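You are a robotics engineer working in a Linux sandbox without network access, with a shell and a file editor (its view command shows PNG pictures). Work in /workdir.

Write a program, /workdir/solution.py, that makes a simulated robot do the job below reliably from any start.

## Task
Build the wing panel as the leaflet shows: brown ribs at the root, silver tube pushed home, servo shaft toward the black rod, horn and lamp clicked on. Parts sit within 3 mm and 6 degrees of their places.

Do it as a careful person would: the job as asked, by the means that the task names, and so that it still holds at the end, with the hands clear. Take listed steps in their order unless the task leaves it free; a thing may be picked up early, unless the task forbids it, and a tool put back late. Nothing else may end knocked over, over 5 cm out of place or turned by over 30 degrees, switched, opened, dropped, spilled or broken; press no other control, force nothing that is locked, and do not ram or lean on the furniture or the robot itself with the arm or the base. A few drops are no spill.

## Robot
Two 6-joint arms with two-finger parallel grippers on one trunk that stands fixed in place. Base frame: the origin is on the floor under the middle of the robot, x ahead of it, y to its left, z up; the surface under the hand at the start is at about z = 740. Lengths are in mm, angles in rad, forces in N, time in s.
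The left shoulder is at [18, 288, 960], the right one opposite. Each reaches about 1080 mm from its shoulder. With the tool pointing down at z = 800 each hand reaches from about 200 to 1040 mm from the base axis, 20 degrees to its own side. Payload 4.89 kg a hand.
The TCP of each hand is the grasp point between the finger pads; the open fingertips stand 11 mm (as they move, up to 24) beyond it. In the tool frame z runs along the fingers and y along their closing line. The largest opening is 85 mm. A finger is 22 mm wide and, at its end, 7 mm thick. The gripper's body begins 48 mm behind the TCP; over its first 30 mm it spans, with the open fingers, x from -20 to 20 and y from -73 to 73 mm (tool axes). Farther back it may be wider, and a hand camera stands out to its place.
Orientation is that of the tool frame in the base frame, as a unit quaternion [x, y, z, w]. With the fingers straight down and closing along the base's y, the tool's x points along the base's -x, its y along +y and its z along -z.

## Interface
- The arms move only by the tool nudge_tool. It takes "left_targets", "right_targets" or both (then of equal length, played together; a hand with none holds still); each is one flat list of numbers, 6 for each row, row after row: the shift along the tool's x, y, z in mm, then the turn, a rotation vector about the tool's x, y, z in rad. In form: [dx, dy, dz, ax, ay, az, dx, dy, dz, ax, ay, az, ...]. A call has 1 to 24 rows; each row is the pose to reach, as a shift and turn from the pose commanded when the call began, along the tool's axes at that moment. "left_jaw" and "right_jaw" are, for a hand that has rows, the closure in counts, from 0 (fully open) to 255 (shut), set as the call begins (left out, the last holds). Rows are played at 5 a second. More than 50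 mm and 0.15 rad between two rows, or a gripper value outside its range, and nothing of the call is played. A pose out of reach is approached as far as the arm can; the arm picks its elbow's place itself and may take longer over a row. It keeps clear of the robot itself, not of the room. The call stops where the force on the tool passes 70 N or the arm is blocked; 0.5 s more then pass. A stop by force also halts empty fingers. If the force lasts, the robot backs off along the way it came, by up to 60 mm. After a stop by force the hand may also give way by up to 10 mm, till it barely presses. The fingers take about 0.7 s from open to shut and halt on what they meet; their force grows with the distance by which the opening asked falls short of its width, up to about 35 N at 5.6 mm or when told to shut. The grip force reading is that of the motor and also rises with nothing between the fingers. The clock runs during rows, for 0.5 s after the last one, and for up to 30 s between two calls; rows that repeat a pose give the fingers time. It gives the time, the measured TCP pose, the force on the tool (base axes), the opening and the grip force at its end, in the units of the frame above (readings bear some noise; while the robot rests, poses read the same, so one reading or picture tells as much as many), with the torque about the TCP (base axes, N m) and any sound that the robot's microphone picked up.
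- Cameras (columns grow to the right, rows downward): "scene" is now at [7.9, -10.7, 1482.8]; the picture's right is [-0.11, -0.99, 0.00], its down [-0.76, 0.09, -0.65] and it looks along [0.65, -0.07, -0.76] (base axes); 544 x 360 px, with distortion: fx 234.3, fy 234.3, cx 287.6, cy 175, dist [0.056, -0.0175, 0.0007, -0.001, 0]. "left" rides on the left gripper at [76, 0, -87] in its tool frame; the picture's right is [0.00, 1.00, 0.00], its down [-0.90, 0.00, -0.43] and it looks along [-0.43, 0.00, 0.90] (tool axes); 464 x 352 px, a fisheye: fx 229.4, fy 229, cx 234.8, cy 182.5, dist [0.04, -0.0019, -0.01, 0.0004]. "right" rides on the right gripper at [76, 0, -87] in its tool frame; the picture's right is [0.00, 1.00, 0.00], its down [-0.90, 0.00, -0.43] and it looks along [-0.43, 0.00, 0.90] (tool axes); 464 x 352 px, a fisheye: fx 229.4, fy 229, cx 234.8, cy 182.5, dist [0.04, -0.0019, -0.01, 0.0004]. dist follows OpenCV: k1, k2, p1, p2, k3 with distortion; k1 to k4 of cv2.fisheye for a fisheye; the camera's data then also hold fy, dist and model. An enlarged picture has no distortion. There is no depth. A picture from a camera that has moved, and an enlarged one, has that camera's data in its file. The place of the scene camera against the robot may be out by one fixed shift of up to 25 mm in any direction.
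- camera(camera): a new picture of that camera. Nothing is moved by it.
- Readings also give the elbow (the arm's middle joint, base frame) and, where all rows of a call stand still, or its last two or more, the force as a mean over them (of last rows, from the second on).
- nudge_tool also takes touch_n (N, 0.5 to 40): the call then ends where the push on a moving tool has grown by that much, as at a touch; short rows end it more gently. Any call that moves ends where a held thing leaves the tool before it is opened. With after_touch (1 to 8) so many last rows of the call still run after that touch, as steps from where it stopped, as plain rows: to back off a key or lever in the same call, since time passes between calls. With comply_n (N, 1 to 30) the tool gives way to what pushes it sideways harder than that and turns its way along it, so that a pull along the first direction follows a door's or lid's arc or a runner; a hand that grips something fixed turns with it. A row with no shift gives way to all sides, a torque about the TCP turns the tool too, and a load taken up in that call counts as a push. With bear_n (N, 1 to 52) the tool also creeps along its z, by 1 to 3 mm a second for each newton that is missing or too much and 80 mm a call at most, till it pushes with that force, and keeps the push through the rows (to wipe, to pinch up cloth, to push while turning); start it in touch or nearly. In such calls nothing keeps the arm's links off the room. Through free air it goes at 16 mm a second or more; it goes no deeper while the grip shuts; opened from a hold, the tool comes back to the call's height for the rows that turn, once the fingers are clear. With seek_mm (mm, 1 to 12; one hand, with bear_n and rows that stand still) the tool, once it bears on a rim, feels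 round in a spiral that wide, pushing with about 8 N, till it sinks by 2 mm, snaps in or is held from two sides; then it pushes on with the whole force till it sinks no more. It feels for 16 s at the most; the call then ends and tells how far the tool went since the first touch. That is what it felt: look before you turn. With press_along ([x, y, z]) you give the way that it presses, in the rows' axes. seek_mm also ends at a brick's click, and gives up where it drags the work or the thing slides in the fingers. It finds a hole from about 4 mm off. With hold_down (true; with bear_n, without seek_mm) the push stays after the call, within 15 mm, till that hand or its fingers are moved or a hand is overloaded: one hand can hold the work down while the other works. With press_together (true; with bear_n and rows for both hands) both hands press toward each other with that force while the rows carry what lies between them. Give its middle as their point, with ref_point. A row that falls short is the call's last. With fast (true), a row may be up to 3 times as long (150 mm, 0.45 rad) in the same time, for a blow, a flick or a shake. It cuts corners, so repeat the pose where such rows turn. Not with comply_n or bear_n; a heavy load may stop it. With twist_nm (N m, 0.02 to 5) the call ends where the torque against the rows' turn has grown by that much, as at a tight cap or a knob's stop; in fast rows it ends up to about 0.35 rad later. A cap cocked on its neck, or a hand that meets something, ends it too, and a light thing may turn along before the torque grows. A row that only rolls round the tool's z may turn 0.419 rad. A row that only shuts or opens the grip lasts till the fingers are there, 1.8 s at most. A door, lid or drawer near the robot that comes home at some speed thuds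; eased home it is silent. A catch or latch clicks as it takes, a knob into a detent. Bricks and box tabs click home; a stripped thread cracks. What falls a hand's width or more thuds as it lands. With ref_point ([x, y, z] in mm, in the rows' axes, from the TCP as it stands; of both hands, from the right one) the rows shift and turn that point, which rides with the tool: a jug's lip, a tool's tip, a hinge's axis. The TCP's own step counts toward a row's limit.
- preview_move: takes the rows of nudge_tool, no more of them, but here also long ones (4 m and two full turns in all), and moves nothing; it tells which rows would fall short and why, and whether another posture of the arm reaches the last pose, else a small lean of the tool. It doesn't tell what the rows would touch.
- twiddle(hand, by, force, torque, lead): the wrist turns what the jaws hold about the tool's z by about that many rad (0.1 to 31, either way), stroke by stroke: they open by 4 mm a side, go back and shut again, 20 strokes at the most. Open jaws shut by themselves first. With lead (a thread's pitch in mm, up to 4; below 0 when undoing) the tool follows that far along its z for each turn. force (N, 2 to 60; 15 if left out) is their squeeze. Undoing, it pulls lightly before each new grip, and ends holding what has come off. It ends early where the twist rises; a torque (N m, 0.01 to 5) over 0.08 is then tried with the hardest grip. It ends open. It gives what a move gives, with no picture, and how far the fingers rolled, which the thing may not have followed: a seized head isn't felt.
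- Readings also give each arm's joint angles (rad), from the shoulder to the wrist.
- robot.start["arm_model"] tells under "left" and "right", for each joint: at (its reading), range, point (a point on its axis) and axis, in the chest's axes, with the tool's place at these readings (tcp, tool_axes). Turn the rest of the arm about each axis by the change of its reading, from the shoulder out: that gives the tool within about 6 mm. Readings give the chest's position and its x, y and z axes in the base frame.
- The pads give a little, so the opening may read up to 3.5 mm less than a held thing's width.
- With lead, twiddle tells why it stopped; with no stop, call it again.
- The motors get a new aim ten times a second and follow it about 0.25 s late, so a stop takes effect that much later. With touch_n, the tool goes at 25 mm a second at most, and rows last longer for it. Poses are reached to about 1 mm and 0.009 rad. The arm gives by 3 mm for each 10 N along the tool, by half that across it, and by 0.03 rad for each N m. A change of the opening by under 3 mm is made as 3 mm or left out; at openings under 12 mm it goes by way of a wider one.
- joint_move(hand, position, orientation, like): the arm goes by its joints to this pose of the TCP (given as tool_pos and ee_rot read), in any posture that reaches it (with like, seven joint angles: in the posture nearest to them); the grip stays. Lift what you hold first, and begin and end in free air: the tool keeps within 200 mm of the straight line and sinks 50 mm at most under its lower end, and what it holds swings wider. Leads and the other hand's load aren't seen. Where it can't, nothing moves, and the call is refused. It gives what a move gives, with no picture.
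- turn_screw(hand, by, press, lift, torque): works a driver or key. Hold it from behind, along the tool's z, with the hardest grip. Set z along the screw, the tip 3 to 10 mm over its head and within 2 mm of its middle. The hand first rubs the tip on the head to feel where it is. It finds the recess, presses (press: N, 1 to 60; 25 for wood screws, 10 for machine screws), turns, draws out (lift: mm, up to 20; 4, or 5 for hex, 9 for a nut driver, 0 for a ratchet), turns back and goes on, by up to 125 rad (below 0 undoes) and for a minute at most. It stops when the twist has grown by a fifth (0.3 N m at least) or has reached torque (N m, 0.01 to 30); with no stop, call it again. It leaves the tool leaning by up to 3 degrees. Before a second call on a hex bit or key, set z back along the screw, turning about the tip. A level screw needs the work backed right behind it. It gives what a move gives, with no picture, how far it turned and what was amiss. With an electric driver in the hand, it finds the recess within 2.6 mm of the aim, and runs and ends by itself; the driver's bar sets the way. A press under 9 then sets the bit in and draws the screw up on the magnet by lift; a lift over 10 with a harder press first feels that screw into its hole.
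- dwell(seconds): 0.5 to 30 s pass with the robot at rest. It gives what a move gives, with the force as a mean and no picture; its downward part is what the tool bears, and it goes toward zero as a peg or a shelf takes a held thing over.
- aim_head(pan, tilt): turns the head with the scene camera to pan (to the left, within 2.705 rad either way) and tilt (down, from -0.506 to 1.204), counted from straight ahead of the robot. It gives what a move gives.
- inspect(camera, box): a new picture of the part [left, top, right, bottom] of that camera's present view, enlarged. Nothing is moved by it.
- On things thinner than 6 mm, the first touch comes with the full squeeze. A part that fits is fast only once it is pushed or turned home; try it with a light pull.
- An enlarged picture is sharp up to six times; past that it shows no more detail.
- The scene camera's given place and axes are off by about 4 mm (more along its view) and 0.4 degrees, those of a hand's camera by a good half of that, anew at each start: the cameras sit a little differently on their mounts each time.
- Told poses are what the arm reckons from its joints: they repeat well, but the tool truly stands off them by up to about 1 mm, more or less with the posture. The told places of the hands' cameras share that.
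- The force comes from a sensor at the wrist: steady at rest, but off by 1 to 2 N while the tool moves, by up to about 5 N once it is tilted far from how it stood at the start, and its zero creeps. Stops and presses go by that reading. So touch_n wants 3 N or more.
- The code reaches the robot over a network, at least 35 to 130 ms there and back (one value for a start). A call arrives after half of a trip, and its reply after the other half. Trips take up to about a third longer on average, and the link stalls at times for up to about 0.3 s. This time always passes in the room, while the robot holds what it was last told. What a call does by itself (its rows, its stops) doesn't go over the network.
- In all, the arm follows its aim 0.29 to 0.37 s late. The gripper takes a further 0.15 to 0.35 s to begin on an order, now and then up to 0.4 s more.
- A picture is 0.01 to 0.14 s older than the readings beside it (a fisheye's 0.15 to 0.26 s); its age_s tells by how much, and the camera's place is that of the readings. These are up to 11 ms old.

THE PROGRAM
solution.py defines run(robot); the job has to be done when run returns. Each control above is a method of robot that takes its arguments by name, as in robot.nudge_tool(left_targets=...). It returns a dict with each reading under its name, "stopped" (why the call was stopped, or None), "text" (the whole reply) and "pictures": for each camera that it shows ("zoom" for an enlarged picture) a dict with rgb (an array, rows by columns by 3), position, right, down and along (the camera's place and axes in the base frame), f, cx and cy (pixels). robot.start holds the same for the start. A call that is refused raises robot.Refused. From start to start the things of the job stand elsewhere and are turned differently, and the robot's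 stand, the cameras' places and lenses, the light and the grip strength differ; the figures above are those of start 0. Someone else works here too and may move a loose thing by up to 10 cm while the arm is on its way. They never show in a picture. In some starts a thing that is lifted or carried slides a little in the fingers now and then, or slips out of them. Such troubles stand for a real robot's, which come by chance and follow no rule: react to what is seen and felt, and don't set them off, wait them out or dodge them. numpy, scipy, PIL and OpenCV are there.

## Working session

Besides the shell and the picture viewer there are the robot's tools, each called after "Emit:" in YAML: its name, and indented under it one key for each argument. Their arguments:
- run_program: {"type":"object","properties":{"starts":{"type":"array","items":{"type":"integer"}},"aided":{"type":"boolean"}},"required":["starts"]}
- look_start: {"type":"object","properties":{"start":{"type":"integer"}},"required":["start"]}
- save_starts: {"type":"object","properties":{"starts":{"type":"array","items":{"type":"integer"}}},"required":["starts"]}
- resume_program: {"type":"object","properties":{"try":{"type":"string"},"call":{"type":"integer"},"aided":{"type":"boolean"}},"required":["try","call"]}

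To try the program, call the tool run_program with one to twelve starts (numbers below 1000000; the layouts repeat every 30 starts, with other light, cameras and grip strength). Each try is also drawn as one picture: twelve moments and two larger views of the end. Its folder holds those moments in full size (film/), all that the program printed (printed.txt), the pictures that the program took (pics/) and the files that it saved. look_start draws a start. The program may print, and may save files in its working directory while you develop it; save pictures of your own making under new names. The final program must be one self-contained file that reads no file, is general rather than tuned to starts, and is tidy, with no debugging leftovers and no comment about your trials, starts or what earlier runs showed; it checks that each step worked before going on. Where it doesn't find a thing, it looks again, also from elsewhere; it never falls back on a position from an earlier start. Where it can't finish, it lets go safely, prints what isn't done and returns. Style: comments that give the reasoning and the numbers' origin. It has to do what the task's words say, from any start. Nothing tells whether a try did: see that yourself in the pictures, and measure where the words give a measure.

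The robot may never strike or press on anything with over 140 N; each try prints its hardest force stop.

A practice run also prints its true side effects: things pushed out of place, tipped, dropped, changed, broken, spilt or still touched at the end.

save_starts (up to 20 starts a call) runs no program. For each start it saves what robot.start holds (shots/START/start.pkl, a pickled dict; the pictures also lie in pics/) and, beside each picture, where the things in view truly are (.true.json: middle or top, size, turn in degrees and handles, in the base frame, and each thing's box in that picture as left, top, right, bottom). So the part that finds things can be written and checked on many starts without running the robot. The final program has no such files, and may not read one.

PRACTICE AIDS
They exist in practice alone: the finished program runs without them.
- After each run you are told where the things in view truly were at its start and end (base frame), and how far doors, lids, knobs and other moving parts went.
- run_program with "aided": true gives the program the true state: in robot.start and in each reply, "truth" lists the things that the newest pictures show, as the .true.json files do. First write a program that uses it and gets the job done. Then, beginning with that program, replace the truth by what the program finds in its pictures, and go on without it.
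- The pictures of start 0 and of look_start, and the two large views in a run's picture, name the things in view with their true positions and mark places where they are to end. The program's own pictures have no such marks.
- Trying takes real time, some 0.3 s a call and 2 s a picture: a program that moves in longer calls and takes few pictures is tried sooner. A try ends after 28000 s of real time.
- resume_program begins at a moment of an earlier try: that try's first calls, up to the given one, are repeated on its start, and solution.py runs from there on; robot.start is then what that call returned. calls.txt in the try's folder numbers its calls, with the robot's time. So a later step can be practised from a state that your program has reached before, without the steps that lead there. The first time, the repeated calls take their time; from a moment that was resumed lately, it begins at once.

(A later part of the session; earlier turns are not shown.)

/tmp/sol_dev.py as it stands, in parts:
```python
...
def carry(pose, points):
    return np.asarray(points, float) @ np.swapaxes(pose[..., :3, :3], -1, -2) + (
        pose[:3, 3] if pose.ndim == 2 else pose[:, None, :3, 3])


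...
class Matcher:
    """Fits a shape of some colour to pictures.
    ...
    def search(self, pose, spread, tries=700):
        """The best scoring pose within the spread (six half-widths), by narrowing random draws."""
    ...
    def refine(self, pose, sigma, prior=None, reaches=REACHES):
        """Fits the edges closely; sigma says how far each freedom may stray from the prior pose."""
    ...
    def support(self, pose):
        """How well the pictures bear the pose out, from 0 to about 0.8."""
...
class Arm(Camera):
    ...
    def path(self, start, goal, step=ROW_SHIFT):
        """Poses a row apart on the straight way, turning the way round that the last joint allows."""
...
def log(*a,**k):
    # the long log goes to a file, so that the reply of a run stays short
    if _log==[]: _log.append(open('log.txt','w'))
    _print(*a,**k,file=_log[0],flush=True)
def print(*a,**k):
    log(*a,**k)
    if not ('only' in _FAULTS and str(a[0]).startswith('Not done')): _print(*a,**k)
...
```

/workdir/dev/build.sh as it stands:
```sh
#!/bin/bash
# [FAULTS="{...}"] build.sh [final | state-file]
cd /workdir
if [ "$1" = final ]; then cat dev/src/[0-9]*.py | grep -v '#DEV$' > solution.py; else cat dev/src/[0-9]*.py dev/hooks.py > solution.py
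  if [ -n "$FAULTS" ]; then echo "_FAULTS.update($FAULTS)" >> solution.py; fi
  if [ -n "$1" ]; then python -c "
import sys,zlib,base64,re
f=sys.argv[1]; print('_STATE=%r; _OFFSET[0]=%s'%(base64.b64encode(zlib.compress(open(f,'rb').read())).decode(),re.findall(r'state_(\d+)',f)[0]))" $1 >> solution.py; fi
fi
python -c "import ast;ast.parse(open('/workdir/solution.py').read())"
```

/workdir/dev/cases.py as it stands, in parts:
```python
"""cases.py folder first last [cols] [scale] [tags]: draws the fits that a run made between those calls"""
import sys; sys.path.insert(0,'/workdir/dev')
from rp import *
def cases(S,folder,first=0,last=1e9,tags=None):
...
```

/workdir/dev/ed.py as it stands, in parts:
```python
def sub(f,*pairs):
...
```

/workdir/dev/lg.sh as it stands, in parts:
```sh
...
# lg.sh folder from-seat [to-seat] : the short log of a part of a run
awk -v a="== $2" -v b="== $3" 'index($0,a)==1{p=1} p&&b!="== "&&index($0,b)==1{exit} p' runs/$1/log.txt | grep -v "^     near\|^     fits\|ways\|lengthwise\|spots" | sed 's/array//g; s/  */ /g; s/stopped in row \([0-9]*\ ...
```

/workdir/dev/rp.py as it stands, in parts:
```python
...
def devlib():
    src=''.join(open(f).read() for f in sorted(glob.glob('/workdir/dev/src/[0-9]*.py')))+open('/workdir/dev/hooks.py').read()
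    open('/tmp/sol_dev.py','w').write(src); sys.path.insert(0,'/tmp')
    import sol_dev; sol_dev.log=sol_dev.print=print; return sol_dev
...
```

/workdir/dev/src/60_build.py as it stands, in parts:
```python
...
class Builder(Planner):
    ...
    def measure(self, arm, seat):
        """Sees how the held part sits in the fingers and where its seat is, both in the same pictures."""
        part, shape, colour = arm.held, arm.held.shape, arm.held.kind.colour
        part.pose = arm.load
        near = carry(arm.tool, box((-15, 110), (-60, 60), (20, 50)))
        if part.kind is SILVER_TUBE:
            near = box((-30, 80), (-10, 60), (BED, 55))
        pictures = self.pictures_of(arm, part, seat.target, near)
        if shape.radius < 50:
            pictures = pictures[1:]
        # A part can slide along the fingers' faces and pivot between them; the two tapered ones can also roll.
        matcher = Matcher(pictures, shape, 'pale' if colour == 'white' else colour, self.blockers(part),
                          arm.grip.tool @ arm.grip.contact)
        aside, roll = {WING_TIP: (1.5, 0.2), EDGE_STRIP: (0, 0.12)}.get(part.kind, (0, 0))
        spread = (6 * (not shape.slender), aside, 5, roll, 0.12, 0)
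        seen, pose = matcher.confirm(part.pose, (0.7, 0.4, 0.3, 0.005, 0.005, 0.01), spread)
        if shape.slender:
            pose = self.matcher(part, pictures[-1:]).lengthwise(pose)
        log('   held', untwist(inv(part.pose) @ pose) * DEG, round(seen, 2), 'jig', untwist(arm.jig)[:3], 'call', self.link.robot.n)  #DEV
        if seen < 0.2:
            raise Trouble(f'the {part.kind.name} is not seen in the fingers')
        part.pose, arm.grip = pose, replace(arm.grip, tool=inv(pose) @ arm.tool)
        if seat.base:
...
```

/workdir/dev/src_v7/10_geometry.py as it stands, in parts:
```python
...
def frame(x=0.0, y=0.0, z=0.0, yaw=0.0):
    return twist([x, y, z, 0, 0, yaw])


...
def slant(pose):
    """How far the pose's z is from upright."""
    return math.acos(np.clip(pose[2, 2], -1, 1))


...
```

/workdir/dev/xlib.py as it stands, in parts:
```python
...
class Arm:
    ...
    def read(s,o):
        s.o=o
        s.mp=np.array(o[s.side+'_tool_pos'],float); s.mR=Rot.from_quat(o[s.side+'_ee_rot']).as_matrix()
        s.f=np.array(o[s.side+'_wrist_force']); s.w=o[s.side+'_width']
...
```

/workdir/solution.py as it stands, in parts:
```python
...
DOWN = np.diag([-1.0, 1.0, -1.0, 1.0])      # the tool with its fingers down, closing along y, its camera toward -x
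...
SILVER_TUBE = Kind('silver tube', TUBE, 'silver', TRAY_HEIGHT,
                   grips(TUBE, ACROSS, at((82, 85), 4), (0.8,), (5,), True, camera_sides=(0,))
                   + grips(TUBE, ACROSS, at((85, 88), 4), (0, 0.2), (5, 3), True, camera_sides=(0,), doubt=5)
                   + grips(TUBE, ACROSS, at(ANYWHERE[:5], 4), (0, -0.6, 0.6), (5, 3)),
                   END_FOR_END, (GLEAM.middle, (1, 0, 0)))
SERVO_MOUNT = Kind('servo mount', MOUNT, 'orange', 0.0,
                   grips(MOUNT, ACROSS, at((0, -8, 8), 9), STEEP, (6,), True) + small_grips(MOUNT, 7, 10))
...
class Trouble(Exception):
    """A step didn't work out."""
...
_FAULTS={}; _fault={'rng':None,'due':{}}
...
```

View /tmp/m.png

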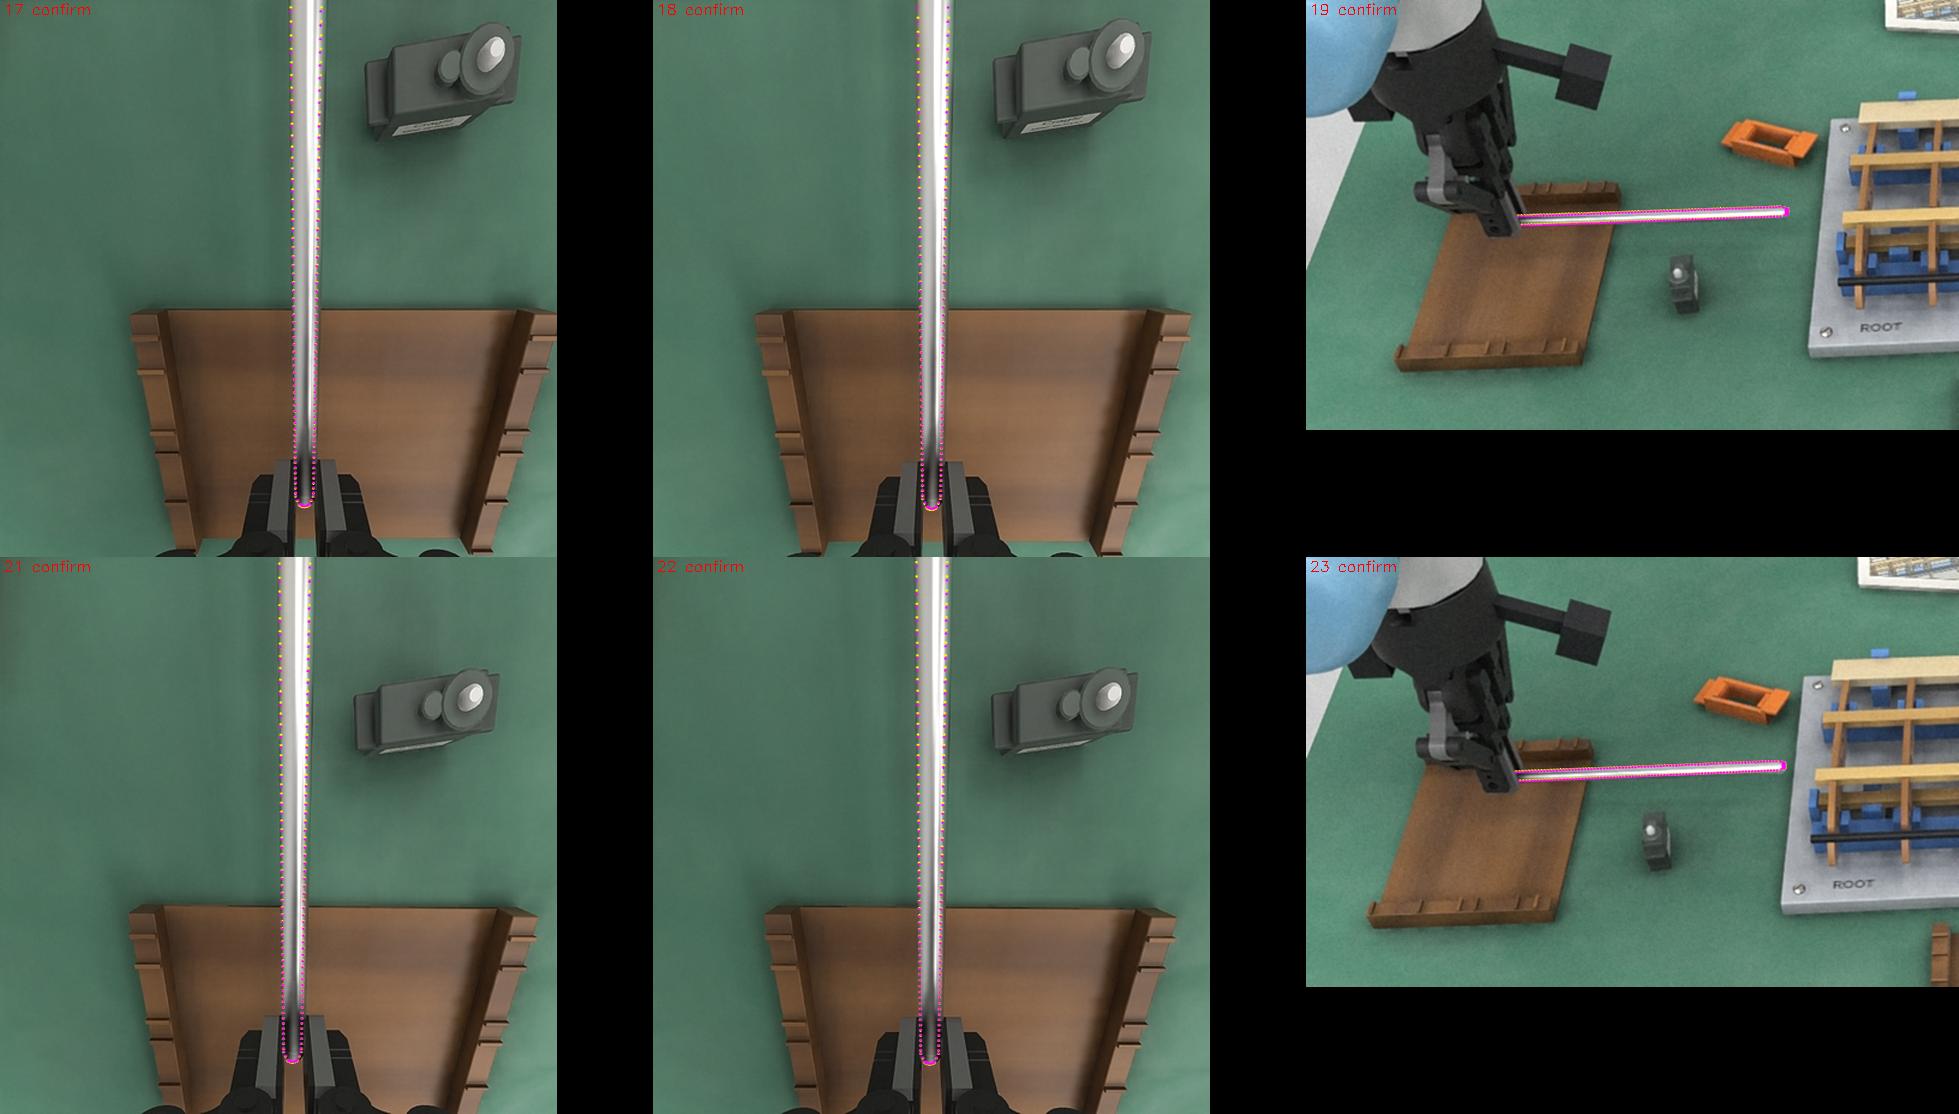

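```bash
cd /workdir && cat > dev/upr.py <<'E'
import sys; sys.path.insert(0,'/workdir/dev')
from cases import *
S=devlib(); S.log=lambda *a,**k:None; S.show=lambda *a,**k:None
import re
sig=(0.7,0.4,0.3,0.005,0.005,0.01)
def tip(T0,T):
    out=[]
    for x in (-92,88):
        d=S.carry(T,(x,0,4))-S.carry(T0,(x,0,4)); out+= [d[0],d[2]]
    return np.round(out,1)
for run in sys.argv[1:]:
    folder='runs/'+run; L=open(folder+'/log.txt').read().split('== silver tube')[1]
    m=re.search(r'grasp left.*lean (\S+).*\n.*\n(?:.*\n)*?   held .* jig (\[.*\]) call (\d+)',L); call=int(m[3])
    try: cs=list(cases(S,folder,call-2,call,['confirm']))
    except Exception as e: print(run,'ERR',repr(e)[:80]); continue
    for tag,ps,items,extra in cs[:1]:
        sh,_,bl=items[0]; colour,exp,sigma,spread,axes=extra; sh=S.TUBE
        row=[]
        for name,pp in (('all',ps),('hand',ps[:-1]),('head',ps[-1:])):
            M=S.Matcher(pp,sh,colour,bl,axes); T=M.refine(exp,sig); T1=T
            for k in range(6): T=M.refine(T,sig)
            row.append(f'{name} {tip(exp,T1)} -> {tip(exp,T)[:2]} s{M.support(T1):.2f}')
        print(run,m[1],m[2],' | '.join(row))
E
python dev/upr.py 041_start18 042_start0 042_start2 042_start5 042_start7 044_start12 045_start5 045_start7 045_start8 056_start32 059_start32 050_start21 050_start22 050_start24 052_start21 2>&1 | cut -c1-260
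```

```text
041_start18 0.8 [617.86 165.23 739.88] all [-0.6 -0.1 -0.3 -0. ] -> [-0.3 -0.5] s0.73 | hand [-0.6 -0.  -0.2  0. ] -> [-0.4 -0.4] s0.66 | head [-0.6 -0.1 -0.1 -0.1] -> [-0.7 -0. ] s0.74
042_start0 0.0 [719.29 115.08 739.25] all [ 1.4 -1.4  0.4 -0.2] -> [ 0.8 -3. ] s0.52 | hand [ 1.4 -0.   0.5  0. ] -> [ 0.5 -0.2] s0.60 | head [-1.  -0.5 -0.2 -0.1] -> [-0.5 -0.9] s0.32
042_start2 0.0 [667.76 115.97 739.76] all [ 0.8  0.2 -0.   0.1] -> [0.9 0.1] s0.67 | hand [ 0.8 -0.1 -0.1 -0. ] -> [ 1.  -0.4] s0.55 | head [0.6 0.3 0.1 0. ] -> [0.6 0.5] s0.76
042_start5 0.0 [668.34 264.09 738.88] all [0.3 0.9 0.1 0.2] -> [-0.4  1.8] s0.62 | hand [ 0.2 -0.   0.2  0. ] -> [-0.3 -0.4] s0.53 | head [1.1 0.3 0.1 0.1] -> [1.1 0.3] s0.70
042_start7 0.0 [668.63 165.19 739.81] all [ 1.7 -0.8  0.5 -0.1] -> [ 1.7 -1.3] s0.65 | hand [ 1.7 -0.   0.5  0. ] -> [ 1.6 -0.5] s0.55 | head [ 0.6  0.   0.  -0. ] -> [ 0.7 -0.1] s0.77
044_start12 0.0 [768.99 265.95 739.29] all [1.9 0.5 0.7 0.1] -> [1.1 1.2] s0.62 | hand [ 2.  -0.1  0.6 -0. ] -> [ 1.1 -0.5] s0.50 | head [1.7 0.6 0.2 0.2] -> [1. 1.] s0.74
045_start5 0.0 [667.51 264.45 738.35] all [0.3 0.  0.2 0. ] -> [ 0.2 -0.1] s0.68 | hand [0.3 0.  0.2 0. ] -> [0.2 0. ] s0.56 | head [0.3 0.1 0.1 0.1] -> [-0.1  0.6] s0.74
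045_start7 0.0 [668.55 164.63 738.75] all [ 2.1 -0.8  0.6 -0.1] -> [ 1.7 -0.7] s0.64 | hand [ 2.2 -0.1  0.6 -0. ] -> [ 1.7 -0.5] s0.56 | head [ 0.8  0.  -0.  -0. ] -> [ 1.  -0.2] s0.77
045_start8 0.0 [668.06 265.39 738.57] all [1.  0.4 0.3 0.1] -> [0.7 0.6] s0.68 | hand [1.  0.1 0.2 0. ] -> [0.9 0.3] s0.56 | head [1.  0.4 0.2 0.1] -> [0.4 0.8] s0.76
056_start32 0.0 [668.45 116.32 739.73] all [-0.4  1.4 -0.2  0.2] -> [-1.   3.2] s0.65 | hand [-0.7 -0.1 -0.1  0. ] -> [-0.6 -0.7] s0.60 | head [1.5 0.5 0.3 0.2] -> [0.3 1.1] s0.64
059_start32 0.0 [671.45 116.33 736.23] all [-0.3  1.3  0.   0.2] -> [-0.8  2.1] s0.68 | hand [-0.4 -0.1  0.   0. ] -> [-0.5 -0.6] s0.61 | head [0.9 0.5 0.2 0.2] -> [0.1 0.8] s0.71
050_start21 0.8 [617.6  165.65 739.13] all [ 0.2  0.3 -0.3  0. ] -> [0.4 0.6] s0.60 | hand [ 0.2  0.3 -0.4  0. ] -> [0.4 0.5] s0.48 | head [-0.1  0.1 -0.   0. ] -> [-0.   0.5] s0.75
050_start22 0.8 [667.24 164.79 739.1 ] all [ 0.   0.9 -0.2  0.2] -> [0.  1.2] s0.58 | hand [-0.   0.1 -0.2 -0. ] -> [0.1 0.3] s0.46 | head [1.3 0.5 0.2 0.1] -> [0.3 1.1] s0.66
050_start24 0.8 [667.54 264.54 739.11] all [ 0.1  0.3 -0.5  0.1] -> [0.2 0.4] s0.60 | hand [ 0.1  0.  -0.5 -0. ] -> [0.2 0.1] s0.48 | head [0.4 0.2 0.  0. ] -> [0.1 0.6] s0.76
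Traceback (most recent call last):
  File "/workdir/dev/upr.py", line 12, in <module>
    folder='runs/'+run; L=open(folder+'/log.txt').read().split('== silver tube')[1]
                          ~~~~^^^^^^^^^^^^^^^^^^^
FileNotFoundError: [Errno 2] No such file or directory: 'runs/052_start21/log.txt'
```

```bash
cd /workdir && python - <<'E'
import sys; sys.path.insert(0,'dev')
from ed import sub
sub('60_build.py',
"""            pictures = pictures[1:]
""",
"""            pictures = pictures[1:]
        elif part.kind is SILVER_TUBE and slant(arm.tool @ DOWN) < 0.5:
            # An upright hand sees neither the hole nor the tube's end, and its view of the held half would turn
            # any error of the head's into a false pitch.
            pictures = pictures[-1:]
""")
E
grep -n "def slant" -A4 dev/src/10_geometry.py
dev/build.sh runs/056_start32/state_447.pkl && cat >> solution.py <<'E'
_putX=Builder.put
def _put2(self,seat,hold):
    if seat.kind is SILVER_TUBE and not _FAULTS.get('done'):
        _FAULTS['done']=1; hold.arm.jig=hold.arm.jig@frame(3,0,-3.5)
    _putX(self,seat,hold)
Builder.put=_put2
_fitX=Builder.fit
def _fit2(self,seat):
    if seat.kind is SERVO_MOUNT: raise Trouble('enough')
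    _fitX(self,seat)
Builder.fit=_fit2
E
```

```text
74:def slant(pose):
75-    """How far the pose's z is from upright."""
76-    return math.acos(np.clip(pose[2, 2], -1, 1))
77-
78-
```

Emit:
resume_program:
  try: "056_start32"
  call: 447

```text
start 32: the program ran to its end; ended at 825 s after 142 calls; force stops 0; side effects: none; picture: runs/060_start32/film.png
truly, at the start (base frame, mm): spruce spar middle [494.0, -50.0, 757.0], turned -90.0 degrees; spruce spar middle [528.0, -50.0, 757.0], turned -90.0 degrees; spruce spar middle [562.0, -50.0, 757.0], turned -90.0 degrees; plywood rib middle [743.0, -448.0, 759.0], turned -84.0 degrees; plywood rib middle [733.0, -359.0, 759.0], turned -84.0 degrees; plywood rib middle [750.0, -508.0, 759.0], turned -84.0 degrees; balsa rib middle [730.0, -329.0, 759.0], turned -84.0 degrees; balsa rib middle [740.0, -418.0, 759.0], turned -84.0 degrees; balsa rib middle [747.0, -478.0, 759.0], turned -84.0 degrees; balsa rib middle [737.0, -389.0, 759.0], turned -84.0 degrees; white wing tip middle [549.0, -458.0, 757.0], turned -144.0 degrees; carbon rod middle [679.0, 343.0, 757.0], turned 0.0 degrees; aluminium joiner tube middle [679.0, 307.0, 758.0], turned 0.0 degrees; trailing edge strip middle [680.0, 386.0, 756.0], turned 0.0 degrees; servo mount middle [794.0, 193.0, 747.0], turned -23.0 degrees; aileron servo middle [657.0, 233.0, 757.0], turned 7.0 degrees
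truly, at the end (base frame, mm): spruce spar middle [728.0, -49.0, 787.0], turned -90.0 degrees; spruce spar middle [668.0, -48.0, 795.0], turned -90.0 degrees; spruce spar middle [668.0, -48.0, 773.0], turned -90.0 degrees; plywood rib middle [693.0, 70.0, 784.0], turned -90.0 degrees; plywood rib middle [693.0, 115.0, 784.0], turned -90.0 degrees; plywood rib middle [693.0, 25.0, 784.0], turned -90.0 degrees; balsa rib middle [693.0, -20.0, 784.0], turned -90.0 degrees; balsa rib middle [694.0, -135.0, 784.0], turned -90.0 degrees; balsa rib middle [694.0, -175.0, 784.0], turned -90.0 degrees; balsa rib middle [694.0, -65.0, 784.0], turned -90.0 degrees; white wing tip middle [694.0, -222.0, 787.0], turned -90.0 degrees; carbon rod middle [623.0, -48.0, 788.0], turned -90.0 degrees; aluminium joiner tube middle [690.0, 76.0, 783.0], turned 90.0 degrees; trailing edge strip middle [791.0, -42.0, 772.0], turned -90.0 degrees; servo mount middle [794.0, 193.0, 747.0], turned -23.0 degrees; aileron servo middle [657.0, 233.0, 757.0], turned 7.0 degrees
enough
Not done: servo mount, servo, lamp, horn.
OFF: ['silver tube [-11.2, 231.1, -26.2]']
```

```bash
cd /workdir && grep -v "near\|lengthwise" runs/060_start32/log.txt | cut -c1-130 | head -70
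```

```text
== silver tube call 0 t 579.9
     ways [0.73, 0.73]
   sight [-2.26 -0.3  -0.01  0.    0.01 -0.01] 0.73
   grasp left [88.  0.  4.] dir [ 0.  0. -1.] w 8.0 lean 0.0 roll -0.03 cost 5.4 call 7
   closed 7.7 miss [-0.09 -0.34 -0.04 -0.21  0.1  -0.  ] force [0.2, -0.3, -0.9]
   held [ 0.42 -0.63  0.35  0.    0.11  0.23] 0.72 jig [671.45 116.33 736.23] call 19
   held [-0.13  0.27 -0.01  0.   -0.06 -0.26] 0.74 jig [671.45 116.33 736.23] call 23
   feel [0. 0.] [133.22   0.11  -0.22   0.    -0.4   -0.15] [0.7, 2.1, -1.2] stopped in row 5 (left hand): the force on the tool c
   held [ 0.26 -0.1   0.14  0.    0.02 -0.06] 0.75 jig [671.45 116.33 736.23] call 32
   held [-0.21 -0.03  0.05  0.   -0.02 -0.07] 0.75 jig [671.45 116.33 736.23] call 36
   feel [ 1. -1.] [133.18   0.11   0.04   0.09  -0.16  -0.28] [0.4, 2.7, -1.2] stopped in row 4 (left hand): the force on the tool
   feel [ 2. -1.] [132.95  -2.02   1.17   0.01  -0.08  -0.28] [0.9, 1.5, -1.0] stopped in row 8 (left hand): the force on the tool
   feel [ 0. -1.] [133.05  -0.02   1.27   0.01  -0.08  -0.28] [1.0, 0.9, -0.6] stopped in row 9 (left hand): the force on the tool
   feel [1. 0.] [133.15  -0.74   0.37   0.01  -0.08  -0.2 ] [1.5, 0.9, -0.2] stopped in row 8 (left hand): the force on the tool c
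   feel [ 1. -2.] [132.62  -0.39   2.59   0.09   0.    -0.28] [0.6, 1.7, -0.2] stopped in row 9 (left hand): the force on the tool
   feel [ 3. -1.] [133.06  -3.46   1.27   0.01  -0.08   0.21] [0.4, 1.6, -1.0] stopped in row 8 (left hand): the force on the tool
   feel [-1. -1.] [132.85   0.34   0.97   0.01  -0.08   0.21] [1.2, 1.4, -0.9] stopped in row 8 (left hand): the force on the tool
   held [ 0.31 -0.2   0.17  0.    0.04  0.01] 0.75 jig [671.45 116.33 736.23] call 57
   held [-0.2   0.15 -0.02  0.   -0.04 -0.14] 0.75 jig [671.45 116.33 736.23] call 61
   feel [0. 0.] [133.03  -0.51   0.27   0.01  -0.24   0.08] [0.4, 1.9, -1.3] stopped in row 5 (left hand): the force on the tool c
   feel [1. 0.] [132.96  -1.61   0.42   0.01  -0.08   0.08] [0.7, 1.3, -0.8] stopped in row 8 (left hand): the force on the tool c
   feel [-1.  0.] [133.36   0.89   0.22   0.01  -0.08   0.08] [0.9, 1.5, -0.3] stopped in row 8 (left hand): the force on the tool
   feel [0. 1.] [133.46  -0.11  -0.78   0.01  -0.08   0.08] [0.8, 1.6, -0.7] stopped in row 8 (left hand): the force on the tool c
   feel [ 0. -1.] [132.86  -0.51   1.22   0.01  -0.08   0.08] [0.7, 1.8, -1.1] stopped in row 8 (left hand): the force on the tool
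   feel [2. 0.] [133.26  -2.41   0.52   0.01  -0.08   0.08] [0.5, 0.6, -1.1] stopped in row 8 (left hand): the force on the tool c
   feel [-2.  0.] [133.26   1.69  -0.18   0.01  -0.08   0.08] [0.6, 1.5, -1.6] stopped in row 8 (left hand): the force on the tool
   held [ 0.28 -0.22  0.14  0.    0.05  0.07] 0.76 jig [671.45 116.33 736.23] call 82
   held [-0.45 -0.03  0.01 -0.   -0.    0.  ] 0.75 jig [671.45 116.33 736.23] call 86
   feel [-2. -2.] [-0.17  2.03  2.84  0.01  0.13  0.15] [0.5, 1.5, 1.6] None
   placed [ 0.67 -0.75 -0.07  0.01  0.06  0.33] 0.67
== review front top spar call 108
   placed [-0.45 -0.29  0.09 -0.01 -0.02  0.11] 0.75
== review rear top spar call 116
   placed [-1.53 -0.29  0.16 -0.02 -0.05  0.13] 0.67
== review trailing edge call 124
   placed [1.15 1.09 0.25 0.05 0.11 0.08] 0.69
== review black rod call 132
   placed [-0.86 -0.48  0.    0.    0.   -0.  ] 0.6
== servo mount call 140 t 823.3
enough
Not done: servo mount, servo, lamp, horn.
OFF: ['silver tube [-11.2, 231.1, -26.2]']
```

```bash
cd /workdir && dev/build.sh final && python dev/lint.py | tail -4 && cp solution.py dev/final_v8.py && rm -rf dev/src_v8 && cp -r dev/src dev/src_v8 && diff dev/final_v7.py solution.py; awk 'length>120' solution.py | wc -l
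```

```text
once: ['run', '__len__']
undefined: set()
dev: ['log(', 'log(', 'log(']
1969c1969
< RUBS = ((0, 0), (1, 0), (-1, 0), (0, 1), (0, -1), (2, 0), (-2, 0))     # mm; the seats are tightest along x
---
> RUBS = np.array([(0, 0), (1, 0), (-1, 0), (0, 1), (0, -1), (2, 0), (-2, 0)])    # mm; the seats are tightest along x
2159a2160,2163
>         elif part.kind is SILVER_TUBE and slant(arm.tool @ DOWN) < 0.5:
>             # An upright hand sees neither the hole nor the tube's end, and its view of the held half would turn
>             # any error of the head's into a false pitch.
>             pictures = pictures[-1:]
2223c2227,2232
<         for rubs in (RUBS[:1], RUBS, RUBS):
---
>         rounds = [RUBS[:1], RUBS, RUBS]
>         if is_tube:
>             # With the tool upright only the head sees the tube's end, and it can't tell how far off that is. Its
>             # view falls by about 45 degrees, so the aim is moved along that view: as far in x as down.
>             rounds += [RUBS - 2, RUBS + 2]
>         for rubs in rounds:
0
```

Emit:
run_program:
  starts: [60,61,62,63,64,65]

```text
start 60: the program ran to its end; ended at 994 s after 711 calls; force stops 0; side effects: none; picture: runs/061_start60/film.png
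truly, at the start (base frame, mm): spruce spar middle [545.0, -56.0, 757.0], turned -89.0 degrees; spruce spar middle [579.0, -56.0, 757.0], turned -89.0 degrees; spruce spar middle [613.0, -55.0, 757.0], turned -89.0 degrees; plywood rib middle [756.0, -426.0, 759.0], turned -93.0 degrees; plywood rib middle [761.0, -336.0, 759.0], turned -93.0 degrees; plywood rib middle [752.0, -486.0, 759.0], turned -93.0 degrees; balsa rib middle [763.0, -307.0, 759.0], turned -93.0 degrees; balsa rib middle [757.0, -396.0, 759.0], turned -93.0 degrees; balsa rib middle [754.0, -456.0, 759.0], turned -93.0 degrees; balsa rib middle [759.0, -366.0, 759.0], turned -93.0 degrees; white wing tip middle [756.0, -570.0, 757.0], turned -76.0 degrees; carbon rod middle [676.0, 357.0, 757.0], turned -3.0 degrees; aluminium joiner tube middle [675.0, 322.0, 758.0], turned -3.0 degrees; trailing edge strip middle [678.0, 401.0, 756.0], turned -3.0 degrees; servo mount middle [988.0, 221.0, 747.0], turned 86.0 degrees; aileron servo middle [784.0, 216.0, 757.0], turned 16.0 degrees
truly, at the end (base frame, mm): spruce spar middle [778.0, -49.0, 787.0], turned -90.0 degrees; spruce spar middle [718.0, -49.0, 795.0], turned -90.0 degrees; spruce spar middle [718.0, -48.0, 773.0], turned -90.0 degrees; plywood rib middle [742.0, 70.0, 784.0], turned -90.0 degrees; plywood rib middle [742.0, 115.0, 784.0], turned -90.0 degrees; plywood rib middle [742.0, 25.0, 784.0], turned -90.0 degrees; balsa rib middle [743.0, -20.0, 784.0], turned -90.0 degrees; balsa rib middle [743.0, -135.0, 784.0], turned -90.0 degrees; balsa rib middle [743.0, -175.0, 784.0], turned -90.0 degrees; balsa rib middle [743.0, -65.0, 784.0], turned -90.0 degrees; white wing tip middle [744.0, -222.0, 787.0], turned -90.0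 degrees; carbon rod middle [672.0, -49.0, 788.0], turned -90.0 degrees; aluminium joiner tube middle [739.0, 75.0, 783.0], turned 90.0 degrees; trailing edge strip middle [841.0, -42.0, 772.0], turned -90.0 degrees; servo mount middle [748.0, -100.0, 793.0], turned -90.0 degrees; aileron servo middle [748.0, -100.0, 797.0], turned 0.0 degrees
servo mount: as it sits in the fingers, they would be in the way
The wing panel is built.

start 61: the program ran to its end; ended at 986 s after 700 calls; force stops 0; side effects: none; picture: runs/061_start61/film.png
truly, at the start (base frame, mm): spruce spar middle [491.0, 56.0, 757.0], turned -92.0 degrees; spruce spar middle [525.0, 55.0, 757.0], turned -92.0 degrees; spruce spar middle [559.0, 54.0, 757.0], turned -92.0 degrees; plywood rib middle [737.0, -354.0, 759.0], turned -88.0 degrees; plywood rib middle [734.0, -264.0, 759.0], turned -88.0 degrees; plywood rib middle [738.0, -414.0, 759.0], turned -88.0 degrees; balsa rib middle [733.0, -234.0, 759.0], turned -88.0 degrees; balsa rib middle [736.0, -324.0, 759.0], turned -88.0 degrees; balsa rib middle [737.0, -384.0, 759.0], turned -88.0 degrees; balsa rib middle [735.0, -294.0, 759.0], turned -88.0 degrees; white wing tip middle [537.0, -437.0, 757.0], turned -91.0 degrees; carbon rod middle [660.0, 439.0, 757.0], turned 4.0 degrees; aluminium joiner tube middle [663.0, 403.0, 758.0], turned 4.0 degrees; trailing edge strip middle [658.0, 482.0, 756.0], turned 4.0 degrees; servo mount middle [887.0, 371.0, 747.0], turned -126.0 degrees; aileron servo middle [587.0, 289.0, 757.0], turned -130.0 degrees
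truly, at the end (base frame, mm): spruce spar middle [728.0, 50.0, 787.0], turned -90.0 degrees; spruce spar middle [667.0, 50.0, 795.0], turned -90.0 degrees; spruce spar middle [668.0, 52.0, 773.0], turned -90.0 degrees; plywood rib middle [692.0, 170.0, 784.0], turned -90.0 degrees; plywood rib middle [692.0, 215.0, 784.0], turned -90.0 degrees; plywood rib middle [692.0, 125.0, 784.0], turned -90.0 degrees; balsa rib middle [693.0, 80.0, 784.0], turned -90.0 degrees; balsa rib middle [693.0, -35.0, 784.0], turned -90.0 degrees; balsa rib middle [693.0, -75.0, 784.0], turned -90.0 degrees; balsa rib middle [693.0, 35.0, 784.0], turned -90.0 degrees; white wing tip middle [693.0, -122.0, 787.0], turned -90.0 degrees; carbon rod middle [622.0, 53.0, 788.0], turned -90.0 degrees; aluminium joiner tube middle [689.0, 176.0, 783.0], turned 90.0 degrees; trailing edge strip middle [792.0, 59.0, 772.0], turned -90.0 degrees; servo mount middle [699.0, -1.0, 793.0], turned -90.0 degrees; aileron servo middle [699.0, -1.0, 797.0], turned 0.0 degrees
servo mount: the fingers did not close on the servo mount
The wing panel is built.

start 62: the program ran to its end; ended at 944 s after 704 calls; force stops 0; side effects: none; picture: runs/061_start62/film.png
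truly, at the start (base frame, mm): spruce spar middle [494.0, -50.0, 757.0], turned -90.0 degrees; spruce spar middle [528.0, -50.0, 757.0], turned -90.0 degrees; spruce spar middle [562.0, -50.0, 757.0], turned -90.0 degrees; plywood rib middle [743.0, -448.0, 759.0], turned -84.0 degrees; plywood rib middle [733.0, -359.0, 759.0], turned -84.0 degrees; plywood rib middle [750.0, -508.0, 759.0], turned -84.0 degrees; balsa rib middle [730.0, -329.0, 759.0], turned -84.0 degrees; balsa rib middle [740.0, -418.0, 759.0], turned -84.0 degrees; balsa rib middle [747.0, -478.0, 759.0], turned -84.0 degrees; balsa rib middle [737.0, -389.0, 759.0], turned -84.0 degrees; white wing tip middle [549.0, -458.0, 757.0], turned -144.0 degrees; carbon rod middle [679.0, 343.0, 757.0], turned 0.0 degrees; aluminium joiner tube middle [679.0, 307.0, 758.0], turned 0.0 degrees; trailing edge strip middle [680.0, 386.0, 756.0], turned 0.0 degrees; servo mount middle [794.0, 193.0, 747.0], turned -23.0 degrees; aileron servo middle [657.0, 233.0, 757.0], turned 7.0 degrees
truly, at the end (base frame, mm): spruce spar middle [729.0, -49.0, 787.0], turned -90.0 degrees; spruce spar middle [669.0, -48.0, 795.0], turned -90.0 degrees; spruce spar middle [668.0, -48.0, 773.0], turned -90.0 degrees; plywood rib middle [693.0, 70.0, 784.0], turned -90.0 degrees; plywood rib middle [693.0, 115.0, 784.0], turned -90.0 degrees; plywood rib middle [693.0, 25.0, 784.0], turned -90.0 degrees; balsa rib middle [693.0, -20.0, 784.0], turned -90.0 degrees; balsa rib middle [694.0, -135.0, 784.0], turned -90.0 degrees; balsa rib middle [694.0, -175.0, 784.0], turned -90.0 degrees; balsa rib middle [694.0, -65.0, 784.0], turned -90.0 degrees; white wing tip middle [694.0, -221.0, 787.0], turned -90.0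 degrees; carbon rod middle [623.0, -48.0, 788.0], turned -90.0 degrees; aluminium joiner tube middle [691.0, 75.0, 783.0], turned 90.0 degrees; trailing edge strip middle [791.0, -42.0, 772.0], turned -90.0 degrees; servo mount middle [700.0, -100.0, 793.0], turned -90.0 degrees; aileron servo middle [700.0, -100.0, 797.0], turned 0.0 degrees
servo: the servo slipped out of the fingers
The wing panel is built.

start 63: the program ran to its end; ended at 856 s after 633 calls; force stops 0; side effects: none; picture: runs/061_start63/film.png
truly, at the start (base frame, mm): spruce spar middle [494.0, 50.0, 757.0], turned -90.0 degrees; spruce spar middle [528.0, 50.0, 757.0], turned -90.0 degrees; spruce spar middle [562.0, 50.0, 757.0], turned -90.0 degrees; plywood rib middle [729.0, -324.0, 759.0], turned -99.0 degrees; plywood rib middle [744.0, -235.0, 759.0], turned -99.0 degrees; plywood rib middle [719.0, -383.0, 759.0], turned -99.0 degrees; balsa rib middle [748.0, -206.0, 759.0], turned -99.0 degrees; balsa rib middle [734.0, -294.0, 759.0], turned -99.0 degrees; balsa rib middle [724.0, -354.0, 759.0], turned -99.0 degrees; balsa rib middle [739.0, -265.0, 759.0], turned -99.0 degrees; white wing tip middle [555.0, -314.0, 757.0], turned 37.0 degrees; carbon rod middle [657.0, 462.0, 757.0], turned 19.0 degrees; aluminium joiner tube middle [669.0, 428.0, 758.0], turned 19.0 degrees; trailing edge strip middle [643.0, 503.0, 756.0], turned 19.0 degrees; servo mount middle [771.0, 295.0, 747.0], turned -117.0 degrees; aileron servo middle [609.0, 281.0, 757.0], turned -113.0 degrees
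truly, at the end (base frame, mm): spruce spar middle [728.0, 51.0, 787.0], turned -90.0 degrees; spruce spar middle [668.0, 51.0, 795.0], turned -90.0 degrees; spruce spar middle [668.0, 52.0, 773.0], turned -90.0 degrees; plywood rib middle [693.0, 170.0, 784.0], turned -90.0 degrees; plywood rib middle [693.0, 215.0, 784.0], turned -90.0 degrees; plywood rib middle [693.0, 125.0, 784.0], turned -90.0 degrees; balsa rib middle [693.0, 80.0, 784.0], turned -90.0 degrees; balsa rib middle [693.0, -35.0, 784.0], turned -90.0 degrees; balsa rib middle [693.0, -75.0, 784.0], turned -90.0 degrees; balsa rib middle [693.0, 35.0, 784.0], turned -90.0 degrees; white wing tip middle [693.0, -122.0, 787.0], turned -90.0 degrees; carbon rod middle [622.0, 51.0, 788.0], turned -90.0 degrees; aluminium joiner tube middle [689.0, 175.0, 783.0], turned 90.0 degrees; trailing edge strip middle [791.0, 58.0, 772.0], turned -90.0 degrees; servo mount middle [699.0, 0.0, 793.0], turned -90.0 degrees; aileron servo middle [699.0, 0.0, 797.0], turned 0.0 degrees
The wing panel is built.

start 64: the program ran to its end; ended at 1071 s after 742 calls; force stops 0; side effects: none; picture: runs/061_start64/film.png
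truly, at the start (base frame, mm): spruce spar middle [426.0, 34.0, 757.0], turned -90.0 degrees; spruce spar middle [460.0, 34.0, 757.0], turned -90.0 degrees; spruce spar middle [494.0, 34.0, 757.0], turned -90.0 degrees; plywood rib middle [706.0, -386.0, 759.0], turned -103.0 degrees; plywood rib middle [726.0, -298.0, 759.0], turned -103.0 degrees; plywood rib middle [693.0, -444.0, 759.0], turned -103.0 degrees; balsa rib middle [732.0, -269.0, 759.0], turned -103.0 degrees; balsa rib middle [713.0, -357.0, 759.0], turned -103.0 degrees; balsa rib middle [700.0, -415.0, 759.0], turned -103.0 degrees; balsa rib middle [719.0, -327.0, 759.0], turned -103.0 degrees; white wing tip middle [504.0, -421.0, 757.0], turned -119.0 degrees; carbon rod middle [641.0, 372.0, 757.0], turned -5.0 degrees; aluminium joiner tube middle [638.0, 336.0, 758.0], turned -5.0 degrees; trailing edge strip middle [645.0, 415.0, 756.0], turned -5.0 degrees; servo mount middle [793.0, 264.0, 747.0], turned 152.0 degrees; aileron servo middle [617.0, 222.0, 757.0], turned -52.0 degrees
truly, at the end (base frame, mm): spruce spar middle [678.0, 1.0, 787.0], turned -90.0 degrees; spruce spar middle [618.0, 1.0, 795.0], turned -90.0 degrees; spruce spar middle [618.0, 2.0, 773.0], turned -90.0 degrees; plywood rib middle [642.0, 120.0, 784.0], turned -90.0 degrees; plywood rib middle [643.0, 165.0, 784.0], turned -90.0 degrees; plywood rib middle [642.0, 75.0, 784.0], turned -90.0 degrees; balsa rib middle [643.0, 30.0, 784.0], turned -90.0 degrees; balsa rib middle [643.0, -85.0, 784.0], turned -90.0 degrees; balsa rib middle [643.0, -125.0, 784.0], turned -90.0 degrees; balsa rib middle [643.0, -15.0, 784.0], turned -90.0 degrees; white wing tip middle [643.0, -172.0, 787.0], turned -90.0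 degrees; carbon rod middle [572.0, 1.0, 788.0], turned -90.0 degrees; aluminium joiner tube middle [639.0, 125.0, 783.0], turned 90.0 degrees; trailing edge strip middle [741.0, 8.0, 772.0], turned 90.0 degrees; servo mount middle [649.0, -51.0, 793.0], turned -90.0 degrees; aileron servo middle [649.0, -50.0, 797.0], turned -1.0 degrees
trailing edge: the trailing edge slipped out of the fingers
The wing panel is built.

start 65: the program ran to its end; ended at 933 s after 674 calls; force stops 0; side effects: none; picture: runs/061_start65/film.png
truly, at the start (base frame, mm): spruce spar middle [487.0, 120.0, 757.0], turned -90.0 degrees; spruce spar middle [521.0, 120.0, 757.0], turned -90.0 degrees; spruce spar middle [555.0, 119.0, 757.0], turned -90.0 degrees; plywood rib middle [740.0, -319.0, 759.0], turned -66.0 degrees; plywood rib middle [703.0, -237.0, 759.0], turned -66.0 degrees; plywood rib middle [765.0, -373.0, 759.0], turned -66.0 degrees; balsa rib middle [691.0, -209.0, 759.0], turned -66.0 degrees; balsa rib middle [728.0, -291.0, 759.0], turned -66.0 degrees; balsa rib middle [753.0, -346.0, 759.0], turned -66.0 degrees; balsa rib middle [716.0, -264.0, 759.0], turned -66.0 degrees; white wing tip middle [539.0, -311.0, 757.0], turned 5.0 degrees; carbon rod middle [753.0, 447.0, 757.0], turned 4.0 degrees; aluminium joiner tube middle [756.0, 411.0, 758.0], turned 4.0 degrees; trailing edge strip middle [751.0, 490.0, 756.0], turned 4.0 degrees; servo mount middle [840.0, 352.0, 747.0], turned -113.0 degrees; aileron servo middle [556.0, 358.0, 757.0], turned 26.0 degrees
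truly, at the end (base frame, mm): spruce spar middle [728.0, 101.0, 787.0], turned -90.0 degrees; spruce spar middle [668.0, 102.0, 795.0], turned -90.0 degrees; spruce spar middle [668.0, 102.0, 773.0], turned -90.0 degrees; plywood rib middle [693.0, 220.0, 784.0], turned -90.0 degrees; plywood rib middle [693.0, 265.0, 784.0], turned -90.0 degrees; plywood rib middle [693.0, 175.0, 784.0], turned -90.0 degrees; balsa rib middle [693.0, 130.0, 784.0], turned -90.0 degrees; balsa rib middle [692.0, 15.0, 784.0], turned -90.0 degrees; balsa rib middle [692.0, -25.0, 784.0], turned -90.0 degrees; balsa rib middle [693.0, 85.0, 784.0], turned -90.0 degrees; white wing tip middle [693.0, -72.0, 787.0], turned -90.0 degrees; carbon rod middle [622.0, 101.0, 788.0], turned -90.0 degrees; aluminium joiner tube middle [690.0, 224.0, 783.0], turned 90.0 degrees; trailing edge strip middle [791.0, 108.0, 772.0], turned -90.0 degrees; servo mount middle [698.0, 50.0, 793.0], turned -90.0 degrees; aileron servo middle [699.0, 50.0, 797.0], turned 0.0 degrees
rear top spar: it may have moved
The wing panel is built.
```

```bash
cd /workdir && ls runs/061_start64/film | head -20; grep -n "left the tool" runs/061_start64/calls.txt | head; cat dev/sheet.py dev/picmap.py; ls runs/061_start64/pics | wc -l; sed -n 286,296p dev/src/20_models.py
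```

```text
00_0s.png
01_29s.png
02_92s.png
03_135s.png
04_187s.png
05_262s.png
06_363s.png
07_500s.png
08_687s.png
09_804s.png
10_941s.png
11_1071s.png
import sys,glob,os
from PIL import Image, ImageDraw
r=sys.argv[1]; a,b=int(sys.argv[2]),int(sys.argv[3]); cols=int(sys.argv[4]) if len(sys.argv)>4 else 6; W=int(sys.argv[5]) if len(sys.argv)>5 else 220
ps=sorted(glob.glob(r+'/pics/*.png'),key=lambda p:int(os.path.basename(p).split('_')[0]))
ps=[p for p in ps if a<=int(os.path.basename(p).split('_')[0])<=b]
M=Image.new('RGB',(W*cols,W*((len(ps)+cols-1)//cols)))
d=ImageDraw.Draw(M)
for i,p in enumerate(ps):
    im=Image.open(p).convert('RGB'); im.thumbnail((W,W)); x,y=i%cols*W,i//cols*W; M.paste(im,(x,y)); d.text((x+3,y+3),os.path.basename(p)[:-4],fill='yellow')
M.save('/tmp/m.png'); print(len(ps))
import sys,glob,os
r=sys.argv[1]; a,b=int(sys.argv[2]),int(sys.argv[3])
ps=sorted(int(os.path.basename(p).split('_')[0]) for p in glob.glob(r+'/pics/*_zoom.png'))
it=iter(ps); out=[]
for l in open(r+'/calls.txt'):
    n,t,_,name=l.split()[:4]
    p=next(it) if name=='inspect' else None
    out.append((int(n),t,name,p))
i0=next(i for i,o in enumerate(out) if o[3]==a); i1=next(i for i,o in enumerate(out) if o[3]==b)
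print(' | '.join(f"{n} {t} {name[:5]}{'' if p is None else ' '+str(p)}" for n,t,name,p in out[i0:i1+1]))
394
# Close to a neighbour, only the fingers' thin ends fit beside a rib.
BROWN_RIB = Kind('brown rib', RIB, 'brown', 5.0,
                 foil_grips(RIB, 19, (7, 3, 1.2)) + askew_grips()
                 + grips(RIB, ACROSS, at((-8, -43), 24), (0,), (2,), True, doubt=2))
BALSA_RIB = replace(BROWN_RIB, name='balsa rib', colour='balsa')
WING_TIP = Kind('wing tip', TIP, 'white', 0.0, foil_grips(TIP, 17, (8, 3)))
EDGE_STRIP = Kind('trailing edge', STRIP, 'balsa', TRAY_HEIGHT,
                  grips(STRIP, ACROSS, at((-44.5, 46, -20, 20), 2), STEEP, (4, 1.4), True)
                  + grips(STRIP, ACROSS, at(ANYWHERE, 2), (0, -0.6, 0.6), (4, 1.4))
                  + grips(STRIP, EDGEWISE, at(ANYWHERE, 2), (0, math.pi), (8,)),
                  (np.eye(4), WEDGE @ turn(y=math.pi) @ inv(WEDGE)))
```

View /workdir/runs/061_start64/film.png

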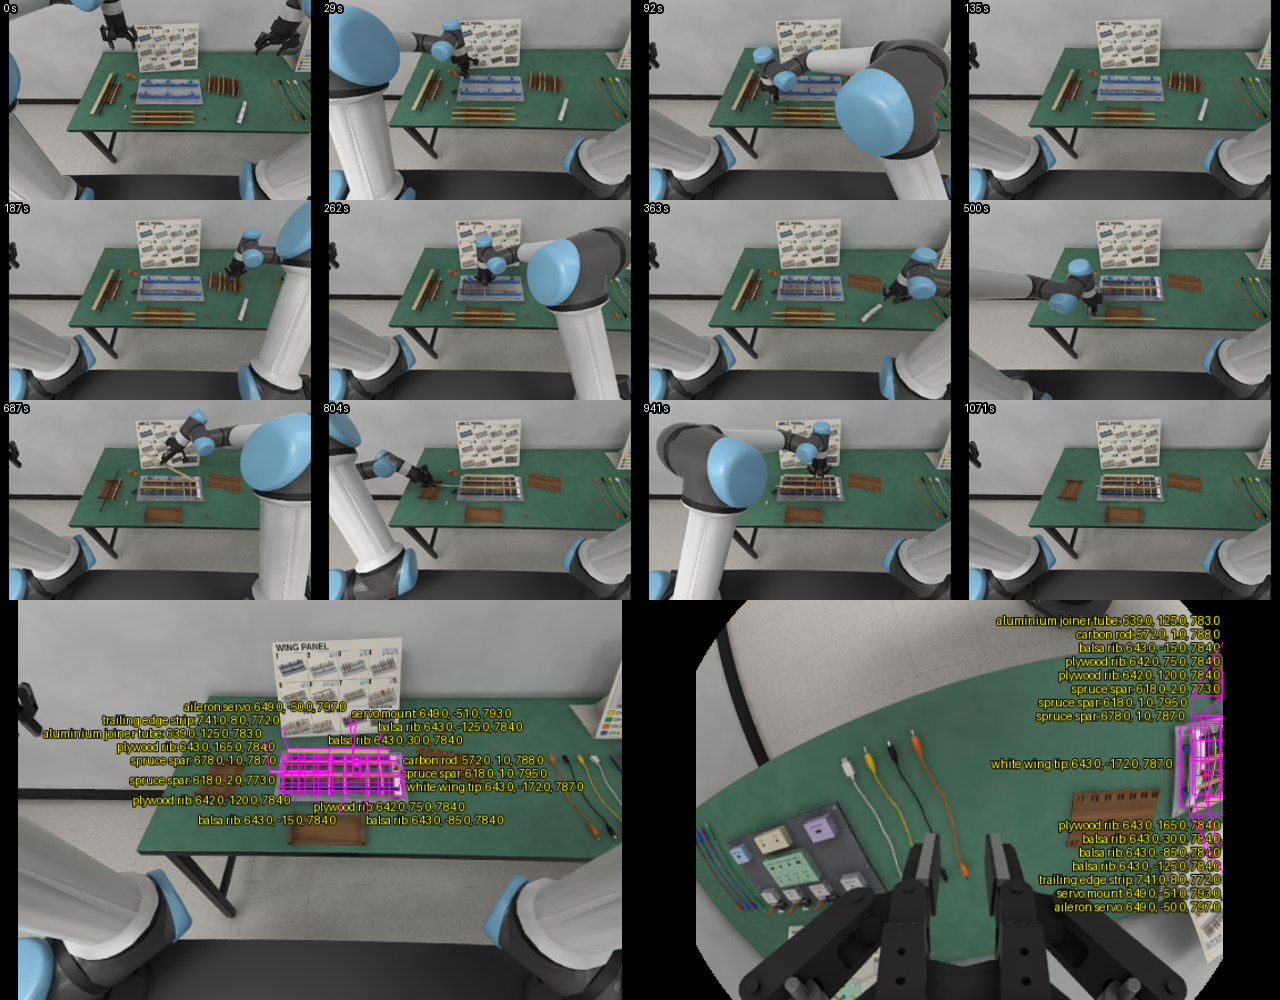

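```bash
cd /workdir && python - <<'E'
import glob,os
r='runs/061_start64'
ps=sorted(int(os.path.basename(p).split('_')[0]) for p in glob.glob(r+'/pics/*_zoom.png'))
it=iter(ps); out=[]
for l in open(r+'/calls.txt'):
    n,t,_,name=l.split()[:4]
    if name=='inspect':
        p=next(it)
        if 520<float(t)<880: out.append(f'{p}:{float(t):.0f}')
print(' '.join(out))
E
```

```text
427:520 428:521 430:522 431:523 438:531 439:531 442:538 446:542 450:546 464:564 465:564 470:572 471:572 472:573 473:573 474:573 475:573 476:573 477:573 481:581 486:585 491:600 496:608 501:620 505:624 524:661 525:661 526:661 544:692 545:692 547:694 548:694 554:703 555:703 558:710 562:715 566:719 580:737 581:737 583:739 584:739 590:748 591:748 594:754 598:760 616:784 617:784 618:784 620:786 621:786 622:786 640:847 641:848 642:848 645:854 649:861 650:861 653:867 657:874 658:874
```

```bash
cd /workdir && python dev/sheet.py runs/061_start64 446 566 6 320
```

```text
30
```

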